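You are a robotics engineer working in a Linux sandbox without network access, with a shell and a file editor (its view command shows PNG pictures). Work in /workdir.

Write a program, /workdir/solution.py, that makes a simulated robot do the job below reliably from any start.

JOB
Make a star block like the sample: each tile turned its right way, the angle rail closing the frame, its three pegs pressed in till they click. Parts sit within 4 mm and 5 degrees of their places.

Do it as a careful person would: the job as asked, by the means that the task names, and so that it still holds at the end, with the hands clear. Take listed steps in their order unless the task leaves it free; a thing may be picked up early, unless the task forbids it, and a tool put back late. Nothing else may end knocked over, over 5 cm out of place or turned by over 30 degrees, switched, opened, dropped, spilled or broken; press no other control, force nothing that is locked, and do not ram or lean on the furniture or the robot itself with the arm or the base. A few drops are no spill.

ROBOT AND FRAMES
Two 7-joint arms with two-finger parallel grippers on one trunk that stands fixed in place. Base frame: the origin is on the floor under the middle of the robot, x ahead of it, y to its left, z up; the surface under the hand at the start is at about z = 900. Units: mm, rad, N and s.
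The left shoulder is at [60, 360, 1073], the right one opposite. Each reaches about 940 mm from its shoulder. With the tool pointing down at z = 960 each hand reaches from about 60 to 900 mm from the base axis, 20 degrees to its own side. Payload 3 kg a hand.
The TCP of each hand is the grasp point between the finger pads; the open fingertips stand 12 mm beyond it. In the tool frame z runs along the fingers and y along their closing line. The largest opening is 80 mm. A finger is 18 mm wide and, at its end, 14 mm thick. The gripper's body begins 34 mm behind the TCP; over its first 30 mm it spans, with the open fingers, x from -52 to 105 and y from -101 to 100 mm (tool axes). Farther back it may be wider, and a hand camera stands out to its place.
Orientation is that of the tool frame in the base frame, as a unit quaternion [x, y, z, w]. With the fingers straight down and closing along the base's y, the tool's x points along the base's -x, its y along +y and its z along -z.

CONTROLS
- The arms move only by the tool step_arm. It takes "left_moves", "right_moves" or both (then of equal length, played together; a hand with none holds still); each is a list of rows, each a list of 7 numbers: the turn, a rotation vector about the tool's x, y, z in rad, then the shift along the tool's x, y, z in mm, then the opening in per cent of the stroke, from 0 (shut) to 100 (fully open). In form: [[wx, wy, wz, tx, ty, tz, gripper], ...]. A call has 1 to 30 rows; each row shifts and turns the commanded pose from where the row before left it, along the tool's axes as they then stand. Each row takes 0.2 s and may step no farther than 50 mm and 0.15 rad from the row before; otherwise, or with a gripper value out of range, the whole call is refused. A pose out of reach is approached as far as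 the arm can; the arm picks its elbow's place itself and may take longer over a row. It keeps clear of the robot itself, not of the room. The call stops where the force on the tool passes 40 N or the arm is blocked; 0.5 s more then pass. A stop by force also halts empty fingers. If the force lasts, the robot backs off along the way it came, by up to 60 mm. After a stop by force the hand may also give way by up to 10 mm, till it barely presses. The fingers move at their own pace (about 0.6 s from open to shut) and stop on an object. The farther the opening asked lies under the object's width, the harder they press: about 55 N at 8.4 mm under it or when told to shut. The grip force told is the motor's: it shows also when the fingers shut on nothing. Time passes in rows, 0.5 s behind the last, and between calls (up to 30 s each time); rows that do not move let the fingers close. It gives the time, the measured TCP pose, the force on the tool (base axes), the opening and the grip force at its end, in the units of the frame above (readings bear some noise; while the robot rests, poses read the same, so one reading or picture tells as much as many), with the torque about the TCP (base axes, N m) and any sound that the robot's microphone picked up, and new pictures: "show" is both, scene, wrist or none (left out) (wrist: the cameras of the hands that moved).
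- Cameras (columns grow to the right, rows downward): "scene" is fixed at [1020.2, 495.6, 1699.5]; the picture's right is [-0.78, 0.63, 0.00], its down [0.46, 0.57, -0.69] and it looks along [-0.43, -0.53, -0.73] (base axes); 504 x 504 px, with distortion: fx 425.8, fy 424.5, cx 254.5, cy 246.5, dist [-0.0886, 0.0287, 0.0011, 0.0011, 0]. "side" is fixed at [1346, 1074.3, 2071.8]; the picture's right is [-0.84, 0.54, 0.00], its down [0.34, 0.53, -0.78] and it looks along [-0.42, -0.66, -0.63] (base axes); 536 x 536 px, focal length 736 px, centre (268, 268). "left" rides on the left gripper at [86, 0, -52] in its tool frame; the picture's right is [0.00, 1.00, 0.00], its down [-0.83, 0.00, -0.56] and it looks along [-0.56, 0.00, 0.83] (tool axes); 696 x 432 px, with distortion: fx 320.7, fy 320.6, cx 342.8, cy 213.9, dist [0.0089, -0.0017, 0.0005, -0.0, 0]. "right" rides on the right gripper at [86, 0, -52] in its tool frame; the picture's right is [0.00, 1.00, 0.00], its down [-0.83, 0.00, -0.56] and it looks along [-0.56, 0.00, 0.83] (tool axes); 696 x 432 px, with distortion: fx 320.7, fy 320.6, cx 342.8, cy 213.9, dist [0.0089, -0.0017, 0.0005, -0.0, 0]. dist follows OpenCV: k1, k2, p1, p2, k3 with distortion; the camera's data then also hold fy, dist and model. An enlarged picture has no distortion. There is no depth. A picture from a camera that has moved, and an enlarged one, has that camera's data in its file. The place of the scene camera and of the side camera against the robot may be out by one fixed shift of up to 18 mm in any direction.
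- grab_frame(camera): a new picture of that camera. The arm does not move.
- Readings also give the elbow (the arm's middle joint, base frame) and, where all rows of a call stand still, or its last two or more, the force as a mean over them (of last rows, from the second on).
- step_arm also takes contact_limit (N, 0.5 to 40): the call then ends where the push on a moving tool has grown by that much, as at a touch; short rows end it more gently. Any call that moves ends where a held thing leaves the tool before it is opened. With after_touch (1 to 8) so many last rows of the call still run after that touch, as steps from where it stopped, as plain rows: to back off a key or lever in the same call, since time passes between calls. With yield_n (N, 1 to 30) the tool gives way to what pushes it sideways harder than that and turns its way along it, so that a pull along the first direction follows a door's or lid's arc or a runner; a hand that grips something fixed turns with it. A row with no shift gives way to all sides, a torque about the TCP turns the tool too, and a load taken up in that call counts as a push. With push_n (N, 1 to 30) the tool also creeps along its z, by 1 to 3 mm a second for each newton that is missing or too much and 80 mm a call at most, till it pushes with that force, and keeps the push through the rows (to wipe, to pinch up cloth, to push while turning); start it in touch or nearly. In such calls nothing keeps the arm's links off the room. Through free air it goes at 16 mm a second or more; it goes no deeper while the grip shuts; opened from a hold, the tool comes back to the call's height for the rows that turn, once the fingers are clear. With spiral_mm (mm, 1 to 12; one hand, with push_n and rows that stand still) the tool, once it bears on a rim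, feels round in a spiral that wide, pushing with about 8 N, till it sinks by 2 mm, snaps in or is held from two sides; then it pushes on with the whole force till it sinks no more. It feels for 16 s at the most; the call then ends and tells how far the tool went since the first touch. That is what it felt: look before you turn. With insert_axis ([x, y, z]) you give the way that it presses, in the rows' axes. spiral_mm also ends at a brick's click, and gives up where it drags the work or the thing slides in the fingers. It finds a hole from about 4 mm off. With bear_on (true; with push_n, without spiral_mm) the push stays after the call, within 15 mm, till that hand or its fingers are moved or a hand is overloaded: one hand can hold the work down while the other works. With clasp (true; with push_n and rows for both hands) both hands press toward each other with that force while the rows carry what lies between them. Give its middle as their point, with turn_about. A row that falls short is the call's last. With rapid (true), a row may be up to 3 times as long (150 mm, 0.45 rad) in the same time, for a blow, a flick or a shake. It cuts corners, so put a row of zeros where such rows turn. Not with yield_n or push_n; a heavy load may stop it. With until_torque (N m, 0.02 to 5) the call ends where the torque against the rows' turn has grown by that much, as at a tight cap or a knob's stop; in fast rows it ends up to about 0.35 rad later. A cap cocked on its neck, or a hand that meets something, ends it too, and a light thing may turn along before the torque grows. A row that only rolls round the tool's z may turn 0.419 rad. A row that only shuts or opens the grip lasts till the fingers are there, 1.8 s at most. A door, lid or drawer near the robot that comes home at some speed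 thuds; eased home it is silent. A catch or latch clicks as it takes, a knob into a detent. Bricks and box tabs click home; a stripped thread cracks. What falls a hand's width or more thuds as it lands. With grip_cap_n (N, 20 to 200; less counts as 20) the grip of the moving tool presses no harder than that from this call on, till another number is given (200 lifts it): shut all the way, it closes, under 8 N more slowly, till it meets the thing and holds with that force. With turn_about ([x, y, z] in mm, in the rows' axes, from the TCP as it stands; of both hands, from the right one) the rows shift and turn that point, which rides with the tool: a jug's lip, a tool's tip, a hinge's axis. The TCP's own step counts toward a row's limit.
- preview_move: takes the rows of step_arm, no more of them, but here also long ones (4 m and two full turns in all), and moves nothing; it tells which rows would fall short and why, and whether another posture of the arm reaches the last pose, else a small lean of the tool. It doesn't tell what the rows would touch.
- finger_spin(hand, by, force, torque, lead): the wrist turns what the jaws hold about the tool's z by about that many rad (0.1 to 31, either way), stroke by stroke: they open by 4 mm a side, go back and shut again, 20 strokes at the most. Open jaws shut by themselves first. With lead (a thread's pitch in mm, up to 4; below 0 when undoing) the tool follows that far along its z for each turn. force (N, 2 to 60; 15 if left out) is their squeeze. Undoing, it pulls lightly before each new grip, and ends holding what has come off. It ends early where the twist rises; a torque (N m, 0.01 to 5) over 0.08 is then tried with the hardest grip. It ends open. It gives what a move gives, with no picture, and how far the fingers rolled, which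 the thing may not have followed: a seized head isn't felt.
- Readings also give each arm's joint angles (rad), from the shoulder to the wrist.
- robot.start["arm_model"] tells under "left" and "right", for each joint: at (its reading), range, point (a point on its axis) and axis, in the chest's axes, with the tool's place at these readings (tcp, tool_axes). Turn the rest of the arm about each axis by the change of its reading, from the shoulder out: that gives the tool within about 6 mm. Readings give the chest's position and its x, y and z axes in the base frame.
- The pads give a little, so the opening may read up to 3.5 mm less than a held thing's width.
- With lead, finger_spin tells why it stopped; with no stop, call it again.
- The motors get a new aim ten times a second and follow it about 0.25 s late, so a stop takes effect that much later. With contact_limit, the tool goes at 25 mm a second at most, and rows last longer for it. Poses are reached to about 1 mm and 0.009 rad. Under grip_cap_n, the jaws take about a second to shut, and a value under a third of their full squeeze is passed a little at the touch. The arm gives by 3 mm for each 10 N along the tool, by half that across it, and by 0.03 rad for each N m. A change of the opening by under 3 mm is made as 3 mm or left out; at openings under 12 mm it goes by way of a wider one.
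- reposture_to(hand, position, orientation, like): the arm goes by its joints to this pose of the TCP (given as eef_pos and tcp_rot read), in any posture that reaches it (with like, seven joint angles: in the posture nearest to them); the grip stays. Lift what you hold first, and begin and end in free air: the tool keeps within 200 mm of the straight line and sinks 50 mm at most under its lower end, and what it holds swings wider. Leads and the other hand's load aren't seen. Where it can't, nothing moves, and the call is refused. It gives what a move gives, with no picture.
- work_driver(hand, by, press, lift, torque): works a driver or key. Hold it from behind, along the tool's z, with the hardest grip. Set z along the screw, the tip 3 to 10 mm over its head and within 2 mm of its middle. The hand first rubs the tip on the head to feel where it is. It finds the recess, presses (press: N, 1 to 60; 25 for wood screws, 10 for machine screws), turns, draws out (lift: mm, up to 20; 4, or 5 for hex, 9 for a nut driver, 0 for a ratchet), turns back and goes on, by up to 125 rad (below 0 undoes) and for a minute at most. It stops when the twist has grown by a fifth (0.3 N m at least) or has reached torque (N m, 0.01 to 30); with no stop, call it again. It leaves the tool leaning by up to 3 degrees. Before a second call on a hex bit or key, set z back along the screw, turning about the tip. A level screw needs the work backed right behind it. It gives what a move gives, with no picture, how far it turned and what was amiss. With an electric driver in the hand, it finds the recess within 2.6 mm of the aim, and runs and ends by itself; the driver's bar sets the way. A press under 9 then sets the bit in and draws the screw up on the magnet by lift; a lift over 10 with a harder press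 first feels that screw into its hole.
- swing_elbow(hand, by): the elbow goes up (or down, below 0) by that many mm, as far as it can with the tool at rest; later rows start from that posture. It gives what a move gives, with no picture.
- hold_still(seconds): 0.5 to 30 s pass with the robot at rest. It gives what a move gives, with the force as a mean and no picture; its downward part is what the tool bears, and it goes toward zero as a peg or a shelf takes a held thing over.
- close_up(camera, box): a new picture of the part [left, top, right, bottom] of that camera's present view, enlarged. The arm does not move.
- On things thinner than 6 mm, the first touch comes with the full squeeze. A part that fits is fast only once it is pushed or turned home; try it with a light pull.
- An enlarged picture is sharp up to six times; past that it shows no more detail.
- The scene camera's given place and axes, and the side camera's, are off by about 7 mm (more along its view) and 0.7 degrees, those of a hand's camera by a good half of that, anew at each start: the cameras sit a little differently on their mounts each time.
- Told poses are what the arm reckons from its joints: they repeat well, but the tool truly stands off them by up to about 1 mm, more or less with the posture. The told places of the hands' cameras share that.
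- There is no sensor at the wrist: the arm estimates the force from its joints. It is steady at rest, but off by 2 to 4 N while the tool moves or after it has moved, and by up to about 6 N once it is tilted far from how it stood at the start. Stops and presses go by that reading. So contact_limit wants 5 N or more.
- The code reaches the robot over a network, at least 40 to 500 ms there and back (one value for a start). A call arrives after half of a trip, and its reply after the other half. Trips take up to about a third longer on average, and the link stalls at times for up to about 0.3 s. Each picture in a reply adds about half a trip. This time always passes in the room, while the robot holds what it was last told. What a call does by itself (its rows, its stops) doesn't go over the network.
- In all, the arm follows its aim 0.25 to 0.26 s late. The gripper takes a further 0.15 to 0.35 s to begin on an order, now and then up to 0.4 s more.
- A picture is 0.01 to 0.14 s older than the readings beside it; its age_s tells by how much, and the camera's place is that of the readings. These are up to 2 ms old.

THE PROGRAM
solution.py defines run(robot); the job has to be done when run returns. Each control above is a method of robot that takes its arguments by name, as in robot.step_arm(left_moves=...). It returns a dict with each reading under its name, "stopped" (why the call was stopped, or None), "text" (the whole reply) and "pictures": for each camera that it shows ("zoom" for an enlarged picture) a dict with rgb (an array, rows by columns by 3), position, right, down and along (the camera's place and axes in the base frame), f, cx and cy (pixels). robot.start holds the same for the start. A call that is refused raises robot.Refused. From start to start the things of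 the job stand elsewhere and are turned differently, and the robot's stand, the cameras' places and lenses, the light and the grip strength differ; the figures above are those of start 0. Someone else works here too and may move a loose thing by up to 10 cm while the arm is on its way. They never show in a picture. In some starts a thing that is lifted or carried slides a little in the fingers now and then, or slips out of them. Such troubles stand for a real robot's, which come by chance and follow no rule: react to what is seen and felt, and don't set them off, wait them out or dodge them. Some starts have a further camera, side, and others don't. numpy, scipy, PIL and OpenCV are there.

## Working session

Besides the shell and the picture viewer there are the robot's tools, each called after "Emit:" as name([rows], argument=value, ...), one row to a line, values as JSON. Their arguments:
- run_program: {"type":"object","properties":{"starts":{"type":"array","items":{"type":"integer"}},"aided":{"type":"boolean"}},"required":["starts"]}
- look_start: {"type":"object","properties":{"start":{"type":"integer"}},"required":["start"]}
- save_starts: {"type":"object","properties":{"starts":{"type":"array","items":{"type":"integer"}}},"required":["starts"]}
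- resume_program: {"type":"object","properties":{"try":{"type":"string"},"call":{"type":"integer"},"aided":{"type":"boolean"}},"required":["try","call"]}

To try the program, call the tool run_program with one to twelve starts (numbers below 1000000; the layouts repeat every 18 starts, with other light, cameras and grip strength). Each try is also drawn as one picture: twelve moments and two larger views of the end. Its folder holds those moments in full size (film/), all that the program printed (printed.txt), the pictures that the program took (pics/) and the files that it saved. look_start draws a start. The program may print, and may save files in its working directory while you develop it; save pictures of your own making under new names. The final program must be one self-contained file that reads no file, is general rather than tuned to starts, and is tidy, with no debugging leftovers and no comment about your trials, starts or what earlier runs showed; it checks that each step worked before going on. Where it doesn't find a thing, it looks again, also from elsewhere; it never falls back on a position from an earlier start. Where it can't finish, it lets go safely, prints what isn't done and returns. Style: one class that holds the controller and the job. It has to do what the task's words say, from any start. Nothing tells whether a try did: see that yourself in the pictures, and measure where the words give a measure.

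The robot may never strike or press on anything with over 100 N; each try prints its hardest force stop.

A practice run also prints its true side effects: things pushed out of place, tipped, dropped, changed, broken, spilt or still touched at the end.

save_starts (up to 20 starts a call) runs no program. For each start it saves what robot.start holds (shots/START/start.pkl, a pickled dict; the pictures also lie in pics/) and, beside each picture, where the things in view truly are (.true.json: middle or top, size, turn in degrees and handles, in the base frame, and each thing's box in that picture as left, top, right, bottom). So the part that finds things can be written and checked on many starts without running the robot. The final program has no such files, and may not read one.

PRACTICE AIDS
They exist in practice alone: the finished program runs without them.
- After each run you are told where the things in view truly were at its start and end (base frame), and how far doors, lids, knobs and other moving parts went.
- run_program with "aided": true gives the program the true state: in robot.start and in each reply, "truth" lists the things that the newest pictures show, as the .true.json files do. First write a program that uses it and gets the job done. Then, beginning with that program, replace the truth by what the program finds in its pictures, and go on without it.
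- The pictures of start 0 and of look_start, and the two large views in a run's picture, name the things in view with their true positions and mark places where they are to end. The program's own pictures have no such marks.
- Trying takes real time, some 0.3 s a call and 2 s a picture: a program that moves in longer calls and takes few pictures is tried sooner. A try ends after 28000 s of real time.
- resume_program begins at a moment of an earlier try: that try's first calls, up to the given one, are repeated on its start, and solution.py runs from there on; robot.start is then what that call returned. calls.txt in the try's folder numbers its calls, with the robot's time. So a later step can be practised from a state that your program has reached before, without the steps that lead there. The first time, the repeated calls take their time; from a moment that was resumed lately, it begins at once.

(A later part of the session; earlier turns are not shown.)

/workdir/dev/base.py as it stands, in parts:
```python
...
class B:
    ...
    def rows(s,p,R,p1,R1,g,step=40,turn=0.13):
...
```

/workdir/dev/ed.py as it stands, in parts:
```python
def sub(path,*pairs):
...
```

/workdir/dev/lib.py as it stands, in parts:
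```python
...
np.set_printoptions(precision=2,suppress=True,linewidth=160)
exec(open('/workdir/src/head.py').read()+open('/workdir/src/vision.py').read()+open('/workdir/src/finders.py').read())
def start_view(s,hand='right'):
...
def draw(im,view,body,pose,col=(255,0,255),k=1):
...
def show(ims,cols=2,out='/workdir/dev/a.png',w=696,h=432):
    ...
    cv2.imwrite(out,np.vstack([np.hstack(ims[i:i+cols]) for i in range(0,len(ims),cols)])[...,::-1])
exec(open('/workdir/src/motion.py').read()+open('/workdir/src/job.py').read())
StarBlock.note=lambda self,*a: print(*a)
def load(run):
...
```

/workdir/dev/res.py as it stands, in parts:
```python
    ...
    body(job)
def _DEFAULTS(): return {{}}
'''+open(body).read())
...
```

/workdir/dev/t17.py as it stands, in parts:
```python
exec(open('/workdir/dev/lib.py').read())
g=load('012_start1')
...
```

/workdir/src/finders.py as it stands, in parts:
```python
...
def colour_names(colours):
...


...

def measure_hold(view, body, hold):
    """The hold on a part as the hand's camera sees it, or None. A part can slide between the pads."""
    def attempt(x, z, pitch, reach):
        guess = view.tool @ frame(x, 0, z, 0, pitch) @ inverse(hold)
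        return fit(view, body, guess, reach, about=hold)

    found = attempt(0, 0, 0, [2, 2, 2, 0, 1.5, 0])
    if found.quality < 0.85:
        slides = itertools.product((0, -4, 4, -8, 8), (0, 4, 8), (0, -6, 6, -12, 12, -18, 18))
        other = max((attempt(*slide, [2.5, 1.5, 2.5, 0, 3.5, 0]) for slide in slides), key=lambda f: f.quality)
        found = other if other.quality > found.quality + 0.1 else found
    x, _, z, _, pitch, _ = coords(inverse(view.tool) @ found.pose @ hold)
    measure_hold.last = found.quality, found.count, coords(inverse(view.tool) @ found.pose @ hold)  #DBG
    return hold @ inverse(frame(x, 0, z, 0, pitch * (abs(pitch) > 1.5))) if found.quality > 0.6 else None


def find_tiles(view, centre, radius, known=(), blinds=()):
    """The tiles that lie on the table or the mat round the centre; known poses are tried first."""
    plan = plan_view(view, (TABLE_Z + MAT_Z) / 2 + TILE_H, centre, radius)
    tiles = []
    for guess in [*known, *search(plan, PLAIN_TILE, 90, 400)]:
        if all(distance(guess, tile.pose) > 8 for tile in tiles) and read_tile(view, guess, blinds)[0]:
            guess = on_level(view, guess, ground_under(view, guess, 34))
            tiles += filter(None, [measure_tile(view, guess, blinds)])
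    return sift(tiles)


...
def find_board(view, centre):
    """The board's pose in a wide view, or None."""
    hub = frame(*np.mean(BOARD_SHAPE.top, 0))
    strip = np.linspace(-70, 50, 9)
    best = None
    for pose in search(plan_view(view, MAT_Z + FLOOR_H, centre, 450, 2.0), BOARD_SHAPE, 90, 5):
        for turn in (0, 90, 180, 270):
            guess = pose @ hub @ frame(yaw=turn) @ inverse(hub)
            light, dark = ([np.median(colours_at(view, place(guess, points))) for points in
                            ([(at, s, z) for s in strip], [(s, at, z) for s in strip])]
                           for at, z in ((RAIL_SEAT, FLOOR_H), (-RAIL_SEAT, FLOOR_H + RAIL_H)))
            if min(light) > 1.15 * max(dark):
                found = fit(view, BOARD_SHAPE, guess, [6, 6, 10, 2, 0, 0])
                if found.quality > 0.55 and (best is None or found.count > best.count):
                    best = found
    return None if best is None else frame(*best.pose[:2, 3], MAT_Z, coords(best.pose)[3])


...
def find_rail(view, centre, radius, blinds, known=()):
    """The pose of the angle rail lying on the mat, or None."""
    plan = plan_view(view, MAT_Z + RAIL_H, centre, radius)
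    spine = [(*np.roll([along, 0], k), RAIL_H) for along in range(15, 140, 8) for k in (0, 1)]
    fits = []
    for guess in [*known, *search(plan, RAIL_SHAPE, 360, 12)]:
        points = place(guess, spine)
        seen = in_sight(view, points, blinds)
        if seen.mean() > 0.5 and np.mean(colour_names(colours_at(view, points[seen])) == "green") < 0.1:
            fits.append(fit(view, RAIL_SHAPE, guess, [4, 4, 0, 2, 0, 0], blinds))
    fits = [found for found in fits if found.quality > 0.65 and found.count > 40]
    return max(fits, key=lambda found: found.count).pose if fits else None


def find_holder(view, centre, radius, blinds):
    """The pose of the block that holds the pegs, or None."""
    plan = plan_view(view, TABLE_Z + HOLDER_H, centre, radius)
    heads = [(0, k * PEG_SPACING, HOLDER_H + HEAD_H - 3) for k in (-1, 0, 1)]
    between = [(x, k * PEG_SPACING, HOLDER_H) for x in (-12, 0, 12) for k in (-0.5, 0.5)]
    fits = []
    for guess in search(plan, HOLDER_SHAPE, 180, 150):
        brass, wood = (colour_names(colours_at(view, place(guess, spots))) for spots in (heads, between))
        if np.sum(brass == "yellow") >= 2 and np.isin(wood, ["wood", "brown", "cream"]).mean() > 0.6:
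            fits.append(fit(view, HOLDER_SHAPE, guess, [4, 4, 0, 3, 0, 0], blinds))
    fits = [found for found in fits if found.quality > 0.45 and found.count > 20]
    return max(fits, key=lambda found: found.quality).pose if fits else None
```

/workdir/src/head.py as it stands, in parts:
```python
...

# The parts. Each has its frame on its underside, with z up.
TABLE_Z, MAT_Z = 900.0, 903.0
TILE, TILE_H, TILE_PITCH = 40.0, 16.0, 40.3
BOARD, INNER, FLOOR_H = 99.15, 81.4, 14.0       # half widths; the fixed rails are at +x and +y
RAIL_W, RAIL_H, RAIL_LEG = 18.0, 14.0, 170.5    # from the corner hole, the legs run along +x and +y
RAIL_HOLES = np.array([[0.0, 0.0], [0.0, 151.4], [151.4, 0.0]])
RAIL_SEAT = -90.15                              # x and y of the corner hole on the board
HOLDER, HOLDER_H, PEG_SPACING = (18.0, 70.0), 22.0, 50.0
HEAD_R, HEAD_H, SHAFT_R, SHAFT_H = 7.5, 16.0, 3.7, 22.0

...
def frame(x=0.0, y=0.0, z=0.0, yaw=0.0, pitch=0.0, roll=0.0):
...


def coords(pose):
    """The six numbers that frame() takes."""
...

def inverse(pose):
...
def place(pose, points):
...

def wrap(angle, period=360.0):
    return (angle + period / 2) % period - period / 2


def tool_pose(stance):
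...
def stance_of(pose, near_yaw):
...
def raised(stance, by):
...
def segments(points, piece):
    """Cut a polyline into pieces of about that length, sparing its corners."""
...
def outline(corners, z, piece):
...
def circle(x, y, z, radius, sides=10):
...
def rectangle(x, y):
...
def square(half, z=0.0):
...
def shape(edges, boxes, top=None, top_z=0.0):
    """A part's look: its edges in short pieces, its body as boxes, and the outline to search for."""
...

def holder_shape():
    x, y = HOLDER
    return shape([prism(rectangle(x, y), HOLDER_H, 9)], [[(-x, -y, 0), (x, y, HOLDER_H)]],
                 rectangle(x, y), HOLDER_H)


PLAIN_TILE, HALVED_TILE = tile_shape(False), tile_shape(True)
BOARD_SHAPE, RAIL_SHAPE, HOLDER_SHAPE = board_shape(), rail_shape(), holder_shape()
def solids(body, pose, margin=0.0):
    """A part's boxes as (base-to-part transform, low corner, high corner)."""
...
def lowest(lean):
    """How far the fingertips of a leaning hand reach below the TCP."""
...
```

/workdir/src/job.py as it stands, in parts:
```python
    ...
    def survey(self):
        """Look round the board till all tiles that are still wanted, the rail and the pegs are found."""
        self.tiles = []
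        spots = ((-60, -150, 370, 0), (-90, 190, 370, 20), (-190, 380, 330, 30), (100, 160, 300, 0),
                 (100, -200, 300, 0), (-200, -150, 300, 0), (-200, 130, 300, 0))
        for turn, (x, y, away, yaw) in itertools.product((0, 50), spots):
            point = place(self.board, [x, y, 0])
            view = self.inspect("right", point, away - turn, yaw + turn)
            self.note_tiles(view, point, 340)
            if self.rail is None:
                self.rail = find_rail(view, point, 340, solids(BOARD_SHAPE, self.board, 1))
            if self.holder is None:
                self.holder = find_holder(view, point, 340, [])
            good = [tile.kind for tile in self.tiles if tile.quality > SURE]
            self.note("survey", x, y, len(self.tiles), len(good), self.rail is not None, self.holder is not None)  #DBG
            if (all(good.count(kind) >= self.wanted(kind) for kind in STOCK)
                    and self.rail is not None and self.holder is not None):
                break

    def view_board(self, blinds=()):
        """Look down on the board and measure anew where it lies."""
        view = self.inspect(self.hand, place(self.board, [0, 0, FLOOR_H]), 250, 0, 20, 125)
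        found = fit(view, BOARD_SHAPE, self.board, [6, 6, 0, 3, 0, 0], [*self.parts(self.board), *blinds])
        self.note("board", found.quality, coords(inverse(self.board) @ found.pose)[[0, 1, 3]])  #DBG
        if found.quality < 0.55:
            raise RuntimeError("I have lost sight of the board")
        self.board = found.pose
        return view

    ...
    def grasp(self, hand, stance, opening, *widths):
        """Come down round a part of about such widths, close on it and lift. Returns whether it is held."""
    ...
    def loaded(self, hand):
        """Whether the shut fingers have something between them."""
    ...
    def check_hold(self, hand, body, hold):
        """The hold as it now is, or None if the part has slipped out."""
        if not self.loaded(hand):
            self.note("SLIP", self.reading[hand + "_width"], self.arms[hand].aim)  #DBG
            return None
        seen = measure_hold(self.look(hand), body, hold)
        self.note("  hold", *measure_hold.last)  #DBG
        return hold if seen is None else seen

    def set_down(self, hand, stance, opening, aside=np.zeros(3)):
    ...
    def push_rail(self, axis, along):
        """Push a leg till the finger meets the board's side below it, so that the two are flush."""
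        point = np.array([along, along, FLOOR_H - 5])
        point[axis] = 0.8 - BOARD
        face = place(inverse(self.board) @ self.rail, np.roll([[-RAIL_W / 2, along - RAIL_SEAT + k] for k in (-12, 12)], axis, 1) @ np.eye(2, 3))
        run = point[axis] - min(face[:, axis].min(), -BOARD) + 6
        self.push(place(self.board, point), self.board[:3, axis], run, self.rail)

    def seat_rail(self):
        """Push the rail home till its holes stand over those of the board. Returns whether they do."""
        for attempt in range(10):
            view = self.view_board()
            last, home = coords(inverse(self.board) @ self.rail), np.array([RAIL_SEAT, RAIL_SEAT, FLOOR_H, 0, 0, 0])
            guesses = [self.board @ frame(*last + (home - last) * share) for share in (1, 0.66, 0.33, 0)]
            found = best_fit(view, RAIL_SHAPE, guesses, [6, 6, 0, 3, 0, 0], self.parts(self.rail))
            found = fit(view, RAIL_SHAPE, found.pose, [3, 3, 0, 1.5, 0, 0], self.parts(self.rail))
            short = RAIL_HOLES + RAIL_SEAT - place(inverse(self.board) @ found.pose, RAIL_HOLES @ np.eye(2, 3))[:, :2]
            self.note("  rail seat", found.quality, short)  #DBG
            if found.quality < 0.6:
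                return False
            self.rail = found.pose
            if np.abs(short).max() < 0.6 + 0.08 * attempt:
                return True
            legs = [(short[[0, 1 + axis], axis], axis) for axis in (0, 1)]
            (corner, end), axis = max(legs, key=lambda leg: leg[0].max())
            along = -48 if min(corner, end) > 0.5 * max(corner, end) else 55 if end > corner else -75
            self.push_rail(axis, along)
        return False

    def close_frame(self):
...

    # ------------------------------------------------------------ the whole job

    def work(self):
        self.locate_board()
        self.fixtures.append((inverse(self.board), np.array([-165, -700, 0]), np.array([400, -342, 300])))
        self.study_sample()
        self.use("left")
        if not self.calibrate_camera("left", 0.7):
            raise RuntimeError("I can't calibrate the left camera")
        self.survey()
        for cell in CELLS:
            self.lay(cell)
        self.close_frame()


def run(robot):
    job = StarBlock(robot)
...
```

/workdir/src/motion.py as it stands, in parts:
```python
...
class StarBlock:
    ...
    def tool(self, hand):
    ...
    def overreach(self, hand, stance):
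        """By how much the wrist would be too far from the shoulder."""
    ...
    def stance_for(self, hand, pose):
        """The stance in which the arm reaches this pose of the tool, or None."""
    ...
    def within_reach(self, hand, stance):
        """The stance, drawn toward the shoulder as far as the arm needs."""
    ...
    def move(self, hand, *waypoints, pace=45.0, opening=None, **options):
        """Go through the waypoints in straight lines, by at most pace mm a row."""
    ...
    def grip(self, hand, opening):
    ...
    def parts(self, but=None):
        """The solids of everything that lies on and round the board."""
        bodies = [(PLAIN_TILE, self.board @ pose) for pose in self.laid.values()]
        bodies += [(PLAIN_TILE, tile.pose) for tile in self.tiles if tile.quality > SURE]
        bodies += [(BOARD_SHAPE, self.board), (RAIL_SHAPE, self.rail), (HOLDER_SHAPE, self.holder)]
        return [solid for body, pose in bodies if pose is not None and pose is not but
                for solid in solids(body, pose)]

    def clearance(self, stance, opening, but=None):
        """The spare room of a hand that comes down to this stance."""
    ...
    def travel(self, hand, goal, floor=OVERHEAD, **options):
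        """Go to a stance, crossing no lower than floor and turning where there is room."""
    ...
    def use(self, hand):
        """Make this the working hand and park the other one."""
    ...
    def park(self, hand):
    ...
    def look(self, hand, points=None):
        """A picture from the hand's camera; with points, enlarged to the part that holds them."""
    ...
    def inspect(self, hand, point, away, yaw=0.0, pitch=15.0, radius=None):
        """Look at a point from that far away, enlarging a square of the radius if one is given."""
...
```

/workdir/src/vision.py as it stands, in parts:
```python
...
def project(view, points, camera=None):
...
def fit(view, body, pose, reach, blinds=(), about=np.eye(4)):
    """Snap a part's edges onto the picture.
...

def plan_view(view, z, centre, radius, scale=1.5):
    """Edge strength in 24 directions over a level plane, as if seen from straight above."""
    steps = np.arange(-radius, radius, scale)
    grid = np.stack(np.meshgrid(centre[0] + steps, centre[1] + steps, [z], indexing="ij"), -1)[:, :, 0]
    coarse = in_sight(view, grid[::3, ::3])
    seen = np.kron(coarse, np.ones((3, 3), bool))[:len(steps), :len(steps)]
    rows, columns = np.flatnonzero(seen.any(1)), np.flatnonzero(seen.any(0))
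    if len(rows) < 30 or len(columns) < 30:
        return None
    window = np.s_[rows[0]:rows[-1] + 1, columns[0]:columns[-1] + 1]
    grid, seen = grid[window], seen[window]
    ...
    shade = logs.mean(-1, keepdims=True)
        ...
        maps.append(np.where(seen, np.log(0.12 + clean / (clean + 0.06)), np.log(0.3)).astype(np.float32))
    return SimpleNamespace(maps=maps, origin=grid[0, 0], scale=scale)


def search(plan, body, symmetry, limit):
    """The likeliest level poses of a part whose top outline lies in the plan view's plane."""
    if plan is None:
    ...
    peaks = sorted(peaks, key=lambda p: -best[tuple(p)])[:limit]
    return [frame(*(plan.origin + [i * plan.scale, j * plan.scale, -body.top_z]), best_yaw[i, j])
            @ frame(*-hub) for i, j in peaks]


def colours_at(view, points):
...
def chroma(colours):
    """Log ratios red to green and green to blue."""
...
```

View /workdir/dev/a.png

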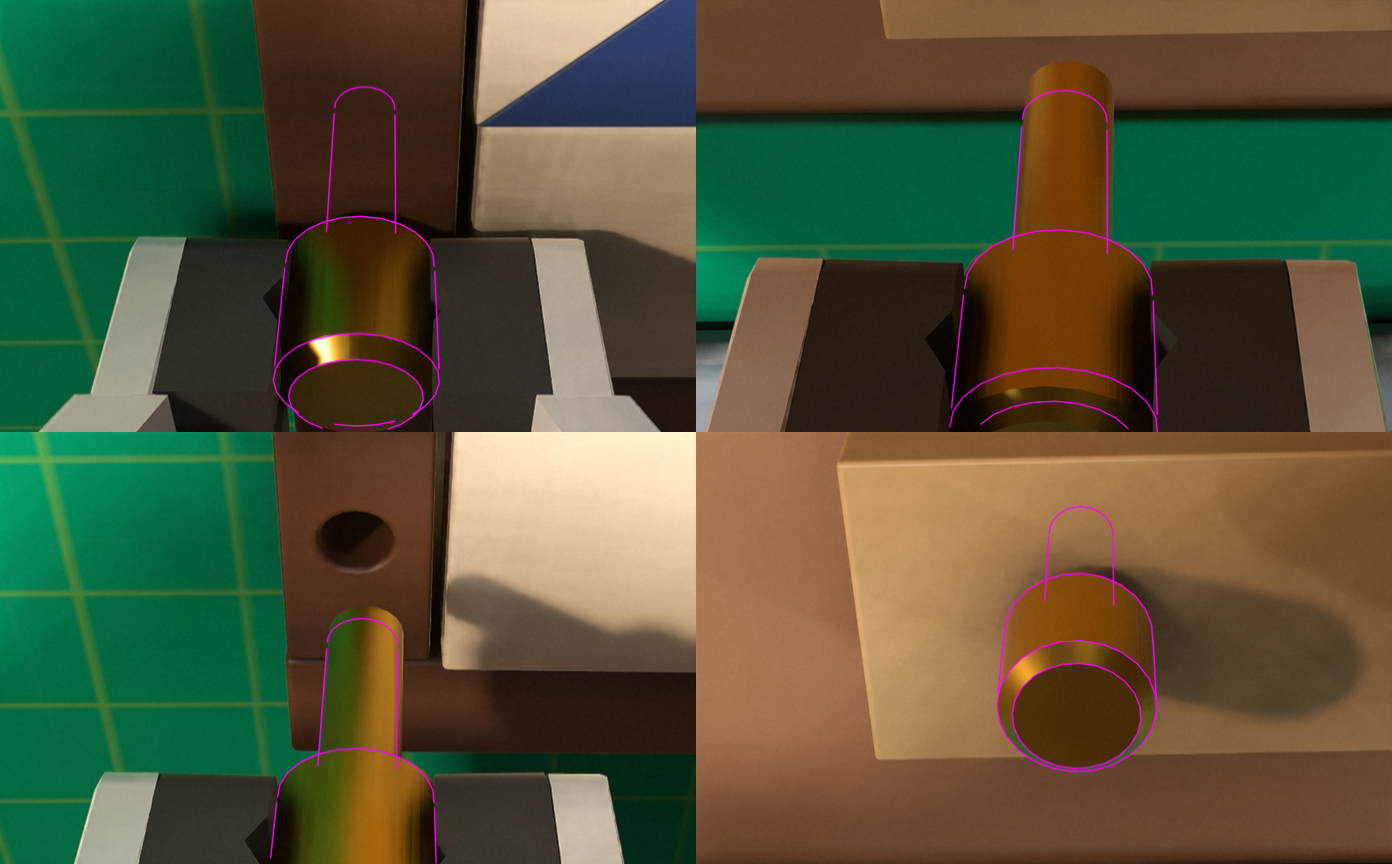

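```bash
cd /workdir && cat > dev/e1.py <<'EOF'
exec(open('/workdir/dev/ed.py').read())
sub('src/head.py',"HEAD_R, HEAD_H, SHAFT_R, SHAFT_H = 7.5, 16.0, 3.7, 22.0",
"HEAD_R, HEAD_H, CHAMFER, SHAFT_R, SHAFT_H = 7.5, 14.0, 1.5, 4.0, 24.0\nPEG_PROUD = 17.0                                # how far a peg stands out of its holder",
"# The parts. Each has its frame on its underside, with z up.","# The parts. Each has its frame on its underside, with z up; a peg has it on top of its head.",
'''PLAIN_TILE, HALVED_TILE =''','''def peg_shape(eye):
    """A peg as it looks from this point in its own frame."""
    away, end = max(np.hypot(*eye[:2]), 2 * HEAD_R), -HEAD_H - SHAFT_H
    edges = [circle(0, 0, 0, HEAD_R - CHAMFER, 20)] if eye[2] > 0 else []
    for radius, top, bottom in ((HEAD_R, -CHAMFER, -HEAD_H), (SHAFT_R, -HEAD_H, end)):
        x = radius ** 2 / away
        y = np.sqrt(radius ** 2 - x ** 2)
        edges += [segments([(x, side * y, top), (x, side * y, bottom)], 3) for side in (1, -1)]
        for z in (top, bottom) if radius == HEAD_R else (bottom,):
            rim = circle(0, 0, z, radius, round(2.7 * radius))
            whole = eye[2] > away if z == top else eye[2] < z
            edges.append(rim[whole | (rim[:, :, 0].mean(1) > x)])
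    r, s = 0.85 * HEAD_R, 0.85 * SHAFT_R
    boxes = [[(-r, -0.6 * r, -HEAD_H), (r, 0.6 * r, -CHAMFER)], [(-0.6 * r, -r, -HEAD_H), (0.6 * r, r, -CHAMFER)],
             [(-s, -s, end), (s, s, -HEAD_H)]]
    return shape([place(frame(yaw=np.degrees(np.arctan2(eye[1], eye[0]))), np.concatenate(edges))], boxes)


def lying_peg_shape():
    """The outline of a peg on its side, with its tip toward +x."""
    half = [(0, HEAD_R), (HEAD_H, HEAD_R), (HEAD_H, SHAFT_R), (HEAD_H + SHAFT_H, SHAFT_R)]
    corners = half + [(x, -y) for x, y in half[::-1]]
    return shape([outline(corners, 0, 4)], [], corners, 0.0)


PLAIN_TILE, HALVED_TILE =''',
"holder_shape()\n\n\ndef solids","holder_shape()\nPEG_SHAPE, LYING_PEG = peg_shape(np.array([100.0, 0, 0])), lying_peg_shape()\n\n\ndef solids",
'''def wrap(angle''','''def slope(pose):
    """The angle between a pose's z and the vertical."""
    return np.degrees(np.arccos(np.clip(pose[2, 2], -1, 1)))


def wrap(angle''')
sub('src/vision.py','''def plan_view(view, z, centre, radius, scale=1.5):
    """Edge strength in 24 directions over a level plane, as if seen from straight above."""
    steps = np.arange(-radius, radius, scale)
    grid = np.stack(np.meshgrid(centre[0] + steps, centre[1] + steps, [z], indexing="ij"), -1)[:, :, 0]
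''','''def plan_view(view, plane, radius, scale=1.5):
    """Edge strength in 24 directions round the origin of a plane, as if seen from straight above it."""
    steps = np.arange(-radius, radius, scale)
    grid = place(plane, np.stack(np.meshgrid(steps, steps, [0.0], indexing="ij"), -1)[:, :, 0])
''',"origin=grid[0, 0], scale=scale)","origin=plane @ frame(steps[rows[0]], steps[columns[0]]), scale=scale)",
'"""The likeliest level poses of a part whose top outline lies in the plan view\'s plane."""','"""The likeliest poses of a part whose top outline lies in the plan view\'s plane."""',
'''    return [frame(*(plan.origin + [i * plan.scale, j * plan.scale, -body.top_z]), best_yaw[i, j])
            @ frame(*-hub) for i, j in peaks]''','''    return [plan.origin @ frame(i * plan.scale, j * plan.scale, -body.top_z, best_yaw[i, j]) @ frame(*-hub)
            for i, j in peaks]''')
sub('src/finders.py',"plan_view(view, (TABLE_Z + MAT_Z) / 2 + TILE_H, centre, radius)","plan_view(view, frame(*centre[:2], (TABLE_Z + MAT_Z) / 2 + TILE_H), radius)",
"plan_view(view, MAT_Z + FLOOR_H, centre, 450, 2.0)","plan_view(view, frame(*centre[:2], MAT_Z + FLOOR_H), 450, 2.0)",
"plan_view(view, MAT_Z + RAIL_H, centre, radius)","plan_view(view, frame(*centre[:2], MAT_Z + RAIL_H), radius)")
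between('src/finders.py','def measure_hold(','def find_tiles(','''def measure_hold(view, body, hold):
    """How far the part in the hand has slid from this hold, as a pose in the tool frame, or None."""
    def attempt(x, z, pitch, reach):
        guess = view.tool @ frame(x, 0, z, 0, pitch) @ inverse(hold)
        return fit(view, body, guess, reach, about=hold)

    found = attempt(0, 0, 0, [2, 2, 2, 0, 1.5, 0])
    if found.quality < 0.85:
        slides = itertools.product((0, -4, 4, -8, 8), (0, 4, 8), (0, -6, 6, -12, 12, -18, 18))
        other = max((attempt(*slide, [2.5, 1.5, 2.5, 0, 3.5, 0]) for slide in slides), key=lambda f: f.quality)
        found = other if other.quality > found.quality + 0.1 else found
    measure_hold.last = found.quality, found.count, coords(inverse(view.tool) @ found.pose @ hold)  #DBG
    return inverse(view.tool) @ found.pose @ hold if found.quality > 0.6 else None


''')
between('src/finders.py','def find_holder(',None,'''def find_holder(view, centre, radius, known=()):
    """The pose of the block that holds the pegs, or None."""
    plan = plan_view(view, frame(*centre[:2], TABLE_Z + HOLDER_H), radius)
    heads = [(0, k * PEG_SPACING, HOLDER_H + PEG_PROUD - 4) for k in (-1, 0, 1)]
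    between = [(x, k * PEG_SPACING, HOLDER_H) for x in (-12, 0, 12) for k in (-0.5, 0.5)]
    fits = [fit(view, HOLDER_SHAPE, guess, [4, 4, 0, 3, 0, 0]) for guess in known]
    for guess in search(plan, HOLDER_SHAPE, 180, 150):
        brass, wood = (colour_names(colours_at(view, place(guess, spots))) for spots in (heads, between))
        if "yellow" in brass and np.isin(wood, ["wood", "brown", "cream"]).mean() > 0.6:
            fits.append(fit(view, HOLDER_SHAPE, guess, [4, 4, 0, 3, 0, 0]))
    fits = [found for found in fits if found.quality > 0.5 and found.count > 20]
    return max(fits, key=lambda found: found.quality).pose if fits else None


def is_brass(view, pose):
    """Whether the head of a peg at this pose has the colour of brass, which also mirrors the mat."""
    spots = [(x, y, z) for x, y in rectangle(2.5, 2.5) for z in (-3, -7, -11)]
    return np.median(chroma(colours_at(view, place(pose, spots)))[:, 1]) > 0.55


def measure_peg(view, guess, reach, blinds=()):
    """The peg that is about at the guessed pose, or None."""
    found = fit(view, peg_shape(place(inverse(guess), view.eye)), guess, reach, blinds)
    found = fit(view, peg_shape(place(inverse(found.pose), view.eye)), found.pose, np.minimum(reach, 1), blinds)
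    measure_peg.last = found.quality, found.count, is_brass(view, found.pose)  #DBG
    return found if found.quality > 0.55 and found.count > 20 and is_brass(view, found.pose) else None
''')
sub('src/job.py',"find_holder(view, point, 340, [])","find_holder(view, point, 340)",
'''        seen = measure_hold(self.look(hand), body, hold)
        self.note("  hold", *measure_hold.last)  #DBG
        return hold if seen is None else seen
''','''        slide = measure_hold(self.look(hand), body, hold)
        self.note("  hold", *measure_hold.last)  #DBG
        if slide is None:
            return hold
        x, _, z, _, pitch, _ = coords(slide)
        return hold @ inverse(frame(x, 0, z, 0, pitch * (abs(pitch) > 1.5)))
''',
'''            view = self.view_board()
            last''','''            view = self.view_board(solids(RAIL_SHAPE, self.board @ frame(RAIL_SEAT, RAIL_SEAT, FLOOR_H), 1))
            last''',
'''            if np.abs(short).max() < 0.6 + 0.08 * attempt:''','''            if short.max() < 0.9 + 0.05 * attempt and short.min() > -1.3 - 0.1 * attempt:''',
"point[axis] = 0.8 - BOARD","point[axis] = 0.5 - BOARD",
'''    # ------------------------------------------------------------ the whole job
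''','''    # ------------------------------------------------------------ the pegs

    def peg_pose(self, hole, depth=SHAFT_H):
        """The pose of a peg whose tip is that deep in one of the rail's holes."""
        return self.rail @ frame(*RAIL_HOLES[hole], RAIL_H + HEAD_H + SHAFT_H - depth)

    def pegs_in_holder(self):
        """Look at the holder. Returns the poses of the pegs in it."""
        if self.holder is not None:
            point = place(self.holder, [0, 0, HOLDER_H])
            view = self.inspect(self.hand, point, 210, radius=90)
            self.holder = find_holder(view, point, 120, [self.holder])
        if self.holder is None:
            return []
        slots = [self.holder @ frame(0, k * PEG_SPACING, HOLDER_H + PEG_PROUD) for k in (-1, 0, 1)]
        found = []
        for slot in slots:
            found += filter(None, [measure_peg(view, slot, [3, 3, 0, 0, 0, 0], solids(HOLDER_SHAPE, self.holder))])
            self.note("slot", *measure_peg.last)  #DBG
        return [peg.pose for peg in found]

    def peg_holds(self, peg):
        """The holds on a peg's head: from above if it stands, at a slant if it lies."""
        if slope(peg) < 45:
            return [frame(yaw=side) @ tool_pose([0, 0, lowest(lean) - 10.5, 0, lean, 0])
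                    for lean in LEANS for side in range(0, 360, 30)]
        heading = np.degrees(np.arctan2(-peg[1, 2], -peg[0, 2]))
        head = frame(*place(peg, [0, 0, -HEAD_H / 2]), heading + 180)
        return [inverse(peg) @ head @ tool_pose([5, 0, lowest(lean) - HEAD_R + 2, 0, lean, 0]) for lean in (50, 45, 40)]

    def over_hole(self, hand, hold, hole, near_yaw):
        """The pose of a held peg in the hole, turned so that the arm reaches it with room, or None."""
        options = []
        for turn in range(0, 360, 15):
            pose = self.peg_pose(hole, RAIL_H) @ frame(yaw=turn)
            stance = self.stance_for(hand, pose @ hold)
            if stance is not None and self.clearance(stance, 26) > 0.5:
                options.append((abs(stance[3] - near_yaw), turn, pose))
        return min(options)[2] if options else None

    def peg_way(self, pegs, hole):
        """The best way to bring one of the pegs to the hole, or None."""
        options = []
        for hand, peg in itertools.product(("right", "left"), pegs):
            for hold in self.peg_holds(peg):
                stance = self.stance_for(hand, peg @ hold)
                if stance is not None and self.clearance(stance, 30) > 0.3:
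                    cost = abs(stance[4]) + 3 * (hand != self.hand) + abs(stance[3]) / 60
                    cost += self.overreach("right", stance) / 200
                    options.append(SimpleNamespace(hand=hand, peg=peg, hold=hold, stance=stance, cost=cost))
        options.sort(key=lambda way: way.cost)
        return next((way for way in options if self.over_hole(way.hand, way.hold, hole, 0) is not None), None)

    def take_peg(self, way):
        """Look at the peg from close by and pick it up. Returns whether it is in the hand."""
        self.use(way.hand)
        if self.travel(way.hand, stance_of(tool_pose(way.stance) @ frame(z=-45), way.stance[3]), opening=30):
            return False
        view = self.look(way.hand, way.peg[:3, 3] + square(38))
        reach = [4, 4, 0, 0, 0, 0] if slope(way.peg) < 45 else [0, 4, 4, 0, 0, 8]
        found = measure_peg(view, way.peg, reach, self.parts())
        self.note("peg", way.hand, way.stance, found and coords(inverse(way.peg) @ found.pose), *measure_peg.last)  #DBG
        return found is not None and self.grasp(way.hand, stance_of(found.pose @ way.hold, way.stance[3]), 30, 2 * HEAD_R)

    def stand_peg(self, hand, hold, hole):
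        """Lower the held peg into the hole and let go. Returns whether it stands there."""
        arm, length = self.arms[hand], HEAD_H + SHAFT_H
        probes = [(0, 0), (0, 0), (1.3, 0), (-1.3, 0), (0, 1.3), (0, -1.3)]
        for _ in range(10):
            goal = self.over_hole(hand, hold, hole, arm.aim[3])
            if goal is None or not probes:
                return False
            above = raised(self.stance_for(hand, goal @ hold), RAIL_H + 9)
            self.travel(hand, above, floor=above[2])
            if not self.loaded(hand):
                self.note("SLIP", arm.aim)  #DBG
                return False
            peg = self.tool(hand) @ inverse(hold)
            view = self.look(hand, place(peg, [*square(26, -length - 12), *square(26, 4)]))
            slide = measure_hold(view, peg_shape(place(inverse(peg), view.eye)), hold)
            slide = np.eye(4) if slide is None else slide
            hold, shift = hold @ inverse(slide), coords(slide)
            blinds = solids(PEG_SHAPE, view.tool @ inverse(hold), 2) + self.parts(self.rail)
            rail = fit(view, RAIL_SHAPE, self.rail, [3, 3, 0, 0, 0, 0], blinds)
            self.note("  aim", hole, *measure_hold.last, rail.quality, rail.count, coords(inverse(self.rail) @ rail.pose)[:2])  #DBG
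            if abs(shift[4]) > 3 or shift[2] > 4:
                continue
            if rail.quality > 0.5:
                goal[:3, 3] += (rail.pose - self.rail)[:3, 3]
            end = stance_of(frame(*probes.pop(0)) @ goal @ hold, arm.aim[3])
            self.move(hand, raised(end, RAIL_H + 3))
            self.move(hand, raised(end, -1), pace=3, contact_limit=6)
            self.note("  lower", stance_of(self.tool(hand), end[3]) - end, self.reading[hand + "_ft_force"])  #DBG
            if self.tool(hand)[2, 3] < end[2] + 6 and self.loaded(hand):
                self.grip(hand, 26)
                self.move(hand, self.within_reach(hand, raised(arm.aim, 30)), pace=15)
                return True
        return False

    def press_peg(self, hole):
        """Press on the peg's head with the shut fingers. Returns whether it clicked home."""
        home = self.peg_pose(hole)[:3, 3]
        options = [(hand, self.stance_for(hand, tool_pose([*home + [0, 0, lowest(lean)], yaw, lean, 0])))
                   for lean in LEANS for hand in (self.hand, "right") for yaw in (0, 90, -90, 180)]
        hand, end = next(((hand, end) for hand, end in options if end is not None), (None, None))
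        if end is None:
            return False
        self.use(hand)
        for force in (30, 38):
            self.travel(hand, raised(end, 24), floor=end[2] + 24, opening=0)
            self.move(hand, raised(end, -14), pace=1.4, contact_limit=force)
            clicked = any(sound in self.reading["text"].partition("heard")[2] for sound in ("snap", "click"))
            proud = self.tool(hand)[2, 3] - end[2]
            self.note("  press", hand, end, clicked, proud, self.reading[hand + "_ft_force"], list(self.reading)[-4:])  #DBG
            self.move(hand, self.within_reach(hand, raised(end, 30)))
            if clicked:
                return True
        return False

    def pin(self, hole):
        for _ in range(6):
            way = self.peg_way(self.pegs_in_holder(), hole)
            if way is None:
                self.holder = None
                self.survey()
            elif self.take_peg(way):
                self.move(way.hand, self.within_reach(way.hand, raised(self.arms[way.hand].aim, 20)))
                if self.stand_peg(way.hand, way.hold, hole) and self.press_peg(hole):
                    self.pinned.append(hole)
                    return
        raise RuntimeError("I can't get a peg in")

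    # ------------------------------------------------------------ the whole job
''','''        self.close_frame()
''','''        self.close_frame()
        for hole in (2, 0, 1):
            self.pin(hole)
''')
sub('src/motion.py','''on the board

''','''on the board
        self.pinned = []                # the holes whose pegs have clicked

''','''(HOLDER_SHAPE, self.holder)]
''','''(HOLDER_SHAPE, self.holder)]
        bodies += [(PEG_SHAPE, self.peg_pose(hole)) for hole in self.pinned]
''')
EOF
python3 dev/e1.py && sed -i 's/^def _DEFAULTS(): return {{}}/def _DEFAULTS(): return dict(pinned=[])/' dev/res.py && cat > dev/b1.py <<'EOF'
def body(j):
    print(j.seat_rail())
    for hole in (2,0,1): j.pin(hole)
    j.view_board()
    j.park(j.hand)
EOF
python3 dev/res.py 011_start1 71 dev/b1.py
```

```text
1518 lines
resume 011_start1 call 364
```

Emit:
resume_program(try="011_start1", call=364)

```text
start 1: the program ran to its end; ended at 914 s after 120 calls; force stops 0; side effects: none; picture: runs/013_start1/film.png
truly, at the start (base frame, mm): tile board middle [665.0, -125.0, 917.0], turned -90.0 degrees; plain tile middle [465.0, -372.0, 908.0], turned -88.0 degrees; triangle tile middle [459.0, -56.0, 908.0], turned 96.0 degrees; triangle tile middle [794.0, 55.0, 911.0], turned 4.0 degrees; plain tile middle [482.0, 70.0, 908.0], turned 174.0 degrees; triangle tile middle [794.0, -346.0, 911.0], turned -90.0 degrees; triangle tile middle [646.0, 55.0, 911.0], turned 2.0 degrees; triangle tile middle [720.0, 55.0, 911.0], turned 91.0 degrees; triangle tile middle [486.0, 12.0, 908.0], turned -90.0 degrees; triangle tile middle [466.0, -127.0, 908.0], turned 0.0 degrees; triangle tile middle [572.0, -346.0, 911.0], turned -178.0 degrees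; triangle tile middle [471.0, -305.0, 908.0], turned -83.0 degrees; triangle tile middle [468.0, 195.0, 908.0], turned -165.0 degrees; plain tile middle [646.0, -346.0, 911.0], turned 175.0 degrees; triangle tile middle [457.0, -195.0, 908.0], turned 172.0 degrees; triangle tile middle [720.0, -346.0, 911.0], turned -180.0 degrees
truly, at the end (base frame, mm): tile board middle [665.0, -125.0, 917.0], turned -90.0 degrees; plain tile middle [726.0, -184.0, 925.0], turned -90.0 degrees; triangle tile middle [726.0, -104.0, 925.0], turned 90.0 degrees; triangle tile middle [605.0, -144.0, 925.0], turned -90.0 degrees; plain tile middle [605.0, -64.0, 925.0], turned 180.0 degrees; triangle tile middle [646.0, -185.0, 925.0], turned 89.0 degrees; triangle tile middle [646.0, -104.0, 925.0], turned 0.0 degrees; triangle tile middle [646.0, -144.0, 925.0], turned 91.0 degrees; triangle tile middle [686.0, -64.0, 925.0], turned -90.0 degrees; triangle tile middle [686.0, -185.0, 925.0], turned 0.0 degrees; triangle tile middle [686.0, -144.0, 925.0], turned 180.0 degrees; triangle tile middle [686.0, -104.0, 925.0], turned -90.0 degrees; triangle tile middle [646.0, -64.0, 925.0], turned 180.0 degrees; plain tile middle [606.0, -184.0, 925.0], turned -91.0 degrees; triangle tile middle [726.0, -144.0, 925.0], turned 180.0 degrees; triangle tile middle [606.0, -104.0, 925.0], turned 0.0 degrees
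True
Traceback (most recent call last):
  File "solution.py", line 1501, in run
    try: _run(_Count(robot))
         ~~~~^^^^^^^^^^^^^^^
  File "solution.py", line 1512, in _run
    body(job)
    ~~~~^^^^^
  File "solution.py", line 1516, in body
    for hole in (2,0,1): j.pin(hole)
                         ~~~~~^^^^^^
  File "solution.py", line 1441, in pin
    raise RuntimeError("I can't get a peg in")
RuntimeError: I can't get a peg in

cpu 42
```

```bash
cd /workdir && cat runs/013_start1/log.txt | cut -c1-220
```

```text
  675 p0 c365 board 0.93 [0.4 -0.2 0.1]
  675 p0 c365   rail seat 0.89 [0.0 0.8 -0.6 0.8 0.1 1.4]
  680 p0 c368   push [617.0 -236.3 924.3 -0.4 0.0 0.0] False [-0.2 -1.9 0.2 0.2 0.2 0.0] [1.0 -4.0 1.7]
  684 p1 c371 board 0.98 [-0.1 0.2 0.1]
  684 p1 c371   rail seat 0.82 [-0.3 -0.8 -0.4 -0.8 -0.3 -0.8]
  688 p2 c373 slot 0.88 51 True
  688 p2 c373 slot 0.82 41 True
  688 p2 c373 slot 0.79 38 True
  692 p3 c375 peg right [473.4 262.7 940.8 0.9 0.0 0.0] [0.9 0.7 0.0 -0.0 0.0 0.0] 0.90 52 True
  696 p3 c378   grasp 30 False 13.70 51.60
  701 p3 c381 STOP right stopped in row 5 (right hand): the held thing left the tool; the comma [726.8 -213.5 979.8 -0.3 0.0 0.0] [-156.1 294.3 4.1 0.8 -0.1 0.0]
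  702 p3 c382 SLIP [570.7 80.8 983.9 0.5 -0.1 0.0]
  704 p4 c384 slot 0.12 7 False
  704 p4 c384 slot 0.78 39 True
  704 p4 c384 slot 0.75 36 True
  708 p5 c386 peg right [472.5 310.0 940.8 1.0 0.0 0.0] [0.4 0.2 0.0 -0.0 0.0 0.0] 0.95 55 True
  712 p5 c389   grasp 30 False 13.70 52.20
  718 p6 c393   aim 2 0.68 30 [-2.0 -0.1 0.5 0.0 -1.5 -0.0] 0.71 10 [0.6 0.2]
  723 p6 c395 STOP right stopped in row 5 (right hand): the force on the tool changed by as muc [725.5 -213.2 956.4 -0.3 1.5 0.0] [0.9 -0.3 12.7 0.1 -0.3 0.1]
  723 p6 c395   lower [0.9 -0.3 11.7 0.1 -0.3 0.1] [0.6 1.0 -0.6]
  725 p7 c397   aim 2 0.85 39 [2.3 0.5 -1.5 0.0 2.8 -0.0] 0.90 9 [0.5 0.0]
  730 p7 c399 STOP right stopped in row 7 (right hand): the force on the tool changed by as muc [727.7 -213.8 954.9 -0.3 -1.3 0.0] [0.2 0.1 5.8 -0.0 0.4 -0.0]
  730 p7 c399   lower [0.2 0.1 4.8 -0.0 0.4 -0.0] [1.1 -1.7 1.0]
      c404 SOUND ['heard: snap']
  741 p7 c404 STOP right stopped in row 29 (right hand): the force on the tool changed by as mu [726.8 -213.5 943.3 0.0 0.0 0.0] [1.4 -1.7 14.3 -0.2 -0.5 -0.1]
  741 p7 c404   press right [726.8 -213.5 957.3 0.0 0.0 0.0] True 0.30 [2.0 0.3 2.5] ['chest axes', 'heard', 'stopped in row 29 (right hand)', 'pictures']
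  746 p8 c407 slot 0.12 7 False
  746 p8 c407 slot 0.20 10 False
  746 p8 c407 slot 0.83 40 True
  755 p9 c410 peg left [471.8 357.3 940.8 1.0 0.0 0.0] [0.2 -0.4 0.0 -0.0 0.0 0.0] 0.84 49 True
  760 p9 c413   grasp 30 False 13.70 51.80
  766 p10 c417   aim 0 0.81 35 [-7.0 1.3 6.9 -0.0 -8.2 -0.0] 0.85 33 [0.1 -1.0]
  770 p11 c419   aim 0 0.82 41 [-10.4 -0.4 6.5 -0.0 9.3 -0.0] 0.82 27 [0.4 -1.1]
  773 p12 c421   aim 0 0.79 37 [1.1 -0.6 -1.0 -0.0 -7.4 -0.0] 0.89 34 [0.6 -1.0]
  777 p13 c423   aim 0 0.83 39 [6.0 0.3 -1.6 -0.0 2.1 -0.0] 0.89 24 [-0.0 -1.4]
  782 p13 c425   lower [0.6 -0.1 -1.8 0.1 -0.1 -0.2] [0.1 1.8 0.4]
  793 p13 c429   press left [575.4 -212.6 957.3 -0.0 0.0 0.0] False -13.90 [0.7 0.0 5.0] ["left joints allow a turn about the tool's z of", 'chest position', 'chest axes', 'pictures']
  802 p13 c432   press left [575.4 -212.6 957.3 -0.0 0.0 0.0] False -14.00 [-0.8 0.4 4.4] ["left joints allow a turn about the tool's z of", 'chest position', 'chest axes', 'pictures']
  807 p14 c435 slot 0.12 7 False
  807 p14 c435 slot 0.24 14 False
  807 p14 c435 slot 0.17 10 False
  814 p15 c438 survey -60 -150 0 0 True True
  814 p15 c438 unwind right [2.0 -0.8 -1.4 1.6 -0.6 1.9 0.7]
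  823 p16 c442 slot 0.55 32 False
  823 p16 c442 slot 0.47 27 False
  823 p16 c442 slot 0.13 6 False
  826 p17 c444 survey -60 -150 0 0 True False
  831 p18 c446 survey -90 190 0 0 True False
  835 p19 c448 survey -190 380 0 0 True False
  839 p20 c450 survey 100 160 0 0 True False
  844 p21 c452 survey 100 -200 0 0 True False
  849 p22 c454 survey -200 -150 0 0 True False
  854 p23 c456 survey -200 130 0 0 True False
  858 p24 c458 survey -60 -150 0 0 True False
  862 p25 c460 survey -90 190 0 0 True False
  866 p26 c462 survey -190 380 0 0 True True
  872 p27 c464 slot 0.22 13 False
  872 p27 c464 slot 0.12 6 False
  872 p27 c464 slot 0.19 9 False
  876 p28 c466 survey -60 -150 0 0 True True
  881 p29 c468 slot 0.57 33 False
  881 p29 c468 slot 0.45 26 False
  881 p29 c468 slot 0.28 13 False
  884 p30 c470 survey -60 -150 0 0 True True
  888 p31 c472 slot 0.52 30 False
  888 p31 c472 slot 0.41 24 False
  888 p31 c472 slot 0.13 6 False
  890 p32 c474 survey -60 -150 0 0 True False
  896 p33 c476 survey -90 190 0 0 True False
  900 p34 c478 survey -190 380 0 0 True False
  904 p35 c480 survey 100 160 0 0 True False
  909 p36 c482 survey 100 -200 0 0 True False
  914 p37 c484 survey -200 -150 1 0 True True
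```

```bash
cd /workdir && cat > dev/t16.py <<'EOF'
exec(open('/workdir/dev/lib.py').read())
g=load('013_start1'); ims=[]
for k in (6,7,10,11,12,13,15,18,23):
    v,j=g(k); im=v.image.clip(0,255).astype(np.uint8).copy()
    cv2.putText(im,str(k),(10,30),0,1,(255,255,255),2)
    ims.append(im)
show(ims,3,w=560,h=348)
EOF
python3 dev/t16.py
```

```text
(no output)
```

View /workdir/dev/a.png

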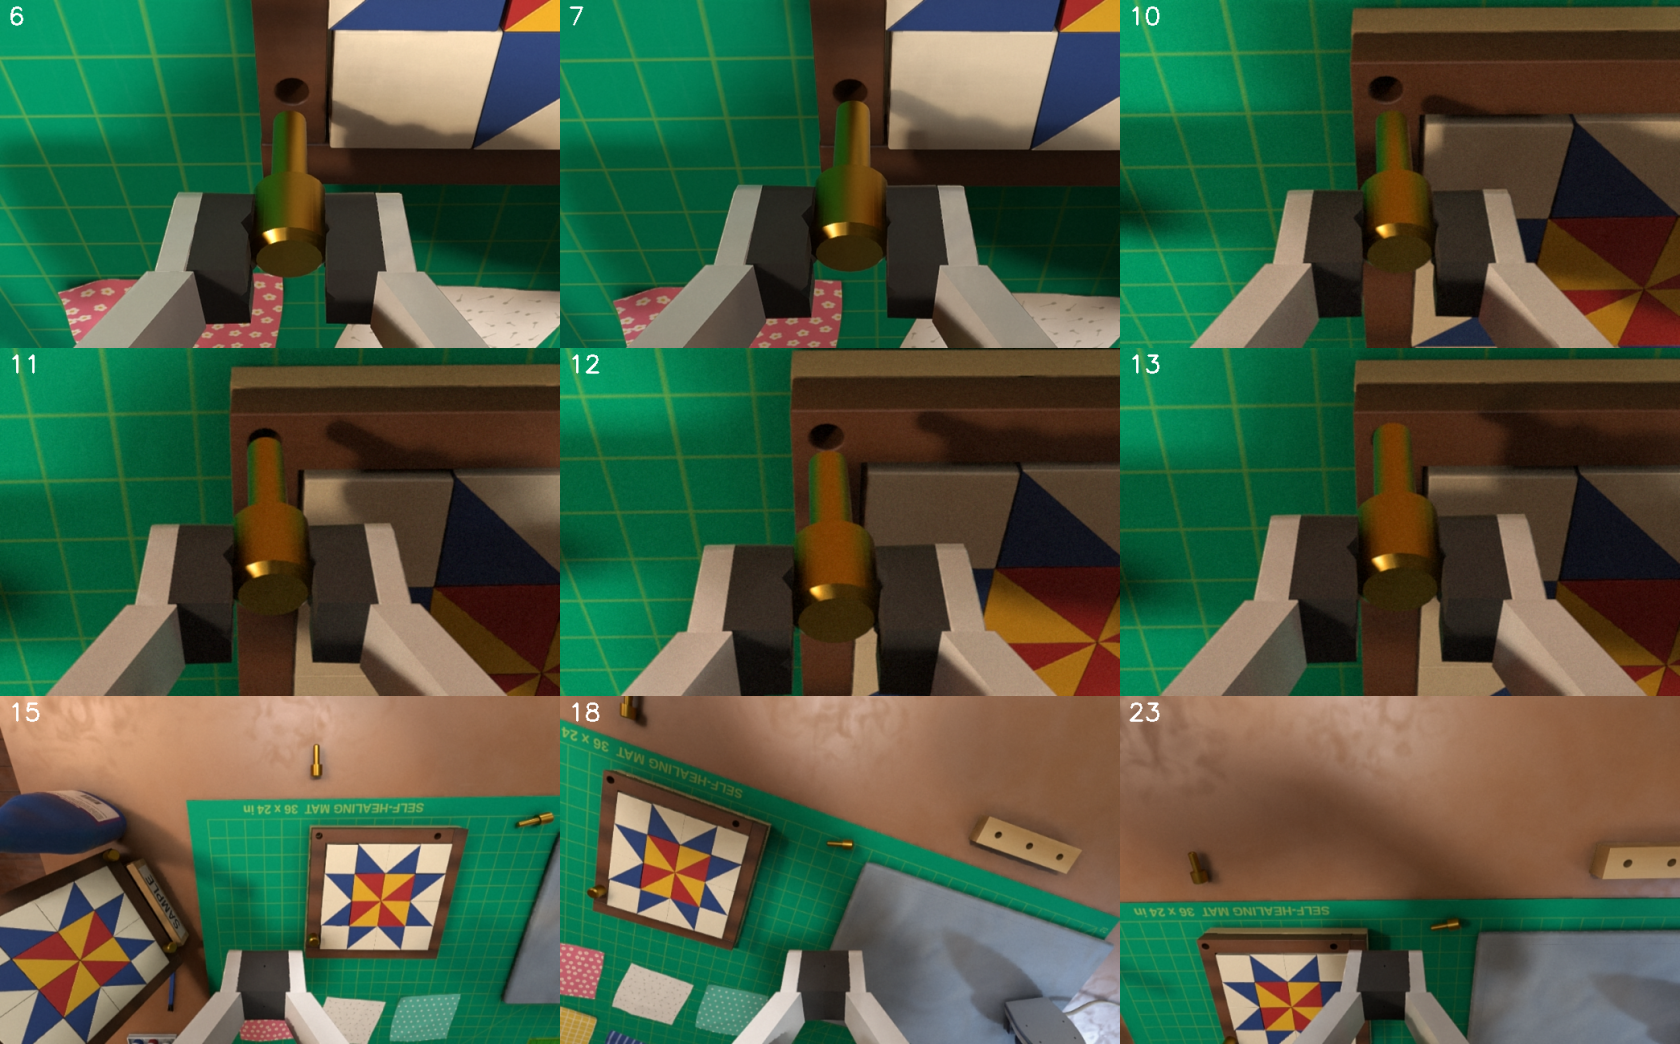

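```bash
cd /workdir && cat runs/0*/log.txt | grep "  hold" | awk '{gsub(/[\[\]]/,""); if ($7*$7>6 || $9*$9>6 || $11*$11>9) print}' | head -20; cat > dev/t17.py <<'EOF'
exec(open('/workdir/dev/lib.py').read())
g=load('013_start1'); ims=[]
hold=tool_pose([0,0,lowest(0)-10.5,0,0,0])
for k in (6,7,10,11):
    v,j=g(k); guess=v.tool@inverse(hold)
    b=peg_shape(place(inverse(guess),v.eye))
    f=fit(v,b,guess,[2,2,2,0,1.5,0],about=hold); f2=fit(v,b,guess,[2,2,0,0,0,0],about=hold)
    print(k,f.quality,f.count,coords(inverse(v.tool)@f.pose@hold),f2.quality,coords(inverse(v.tool)@f2.pose@hold))
    K=3; im=cv2.resize(v.image.clip(0,255).astype(np.uint8),None,fx=K,fy=K,interpolation=cv2.INTER_CUBIC)
    draw(im,v,b,f2.pose,k=K); p=(project(v,place(guess,[0,0,-16]))*K).astype(int)
    ims.append(im[p[1]-380:p[1]+380,p[0]-200:p[0]+200])
show(ims,4,w=400,h=760)
EOF
python3 dev/t17.py
```

```text
   72 p14 c38   hold 0.83 19 -3.2 -0.2 6.2 -0.0 -4.5 0.0
  128 p20 c74   hold 0.78 18 -1.9 -0.1 4.7 -0.0 -4.4 0.0
  155 p23 c92   hold 0.83 19 -2.6 -0.5 6.0 0.0 -4.1 -0.0
  207 p29 c128   hold 0.87 20 -3.3 -0.1 4.3 -0.0 -3.2 0.0
  263 p35 c164   hold 0.83 19 -2.3 -0.1 4.0 -0.0 -3.0 -0.0
  289 p38 c182   hold 0.78 18 -3.3 -0.1 5.4 0.0 -3.1 0.0
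  264 p38 c158   hold 0.90 26 1.5 -1.0 2.5 0.0 -1.3 -0.0
  369 p43 c192   hold 1.00 29 -0.2 0.5 5.9 -0.0 -0.8 -0.0
  199 p29 c116   hold 1.00 21 -1.3 0.3 3.2 -0.0 0.7 -0.0
  160 p24 c82   hold 1.00 29 0.1 0.5 5.0 -0.0 -0.1 -0.0
  473 p53 c256   hold 1.00 29 -1.3 0.6 5.7 -0.0 0.7 -0.0
   98 p18 c46   hold 1.00 22 -4.6 0.1 1.9 -0.0 1.3 0.0
  156 p24 c75   hold 0.95 19 -7.0 1.0 4.2 0.0 -0.1 -0.0
6 0.6818181818181818 30 [-1.96 -0.14  0.51  0.   -1.47 -0.  ] 0.6818181818181818 [-0.93  0.1  -0.   -0.    0.    0.  ]
7 0.8695652173913043 40 [ 0.44  0.39 -0.93 -0.    1.18  0.  ] 0.7111111111111111 [-1.02  0.28  0.   -0.    0.   -0.  ]
10 0.5652173913043478 26 [ 0.33  0.62 -0.95 -0.   -0.02 -0.  ] 0.5217391304347826 [-0.96  0.61 -0.   -0.    0.    0.  ]
11 0.5869565217391305 27 [-0.12  0.11 -0.44  0.    1.52 -0.  ] 0.6666666666666666 [-0.92  0.12 -0.    0.    0.    0.  ]
```

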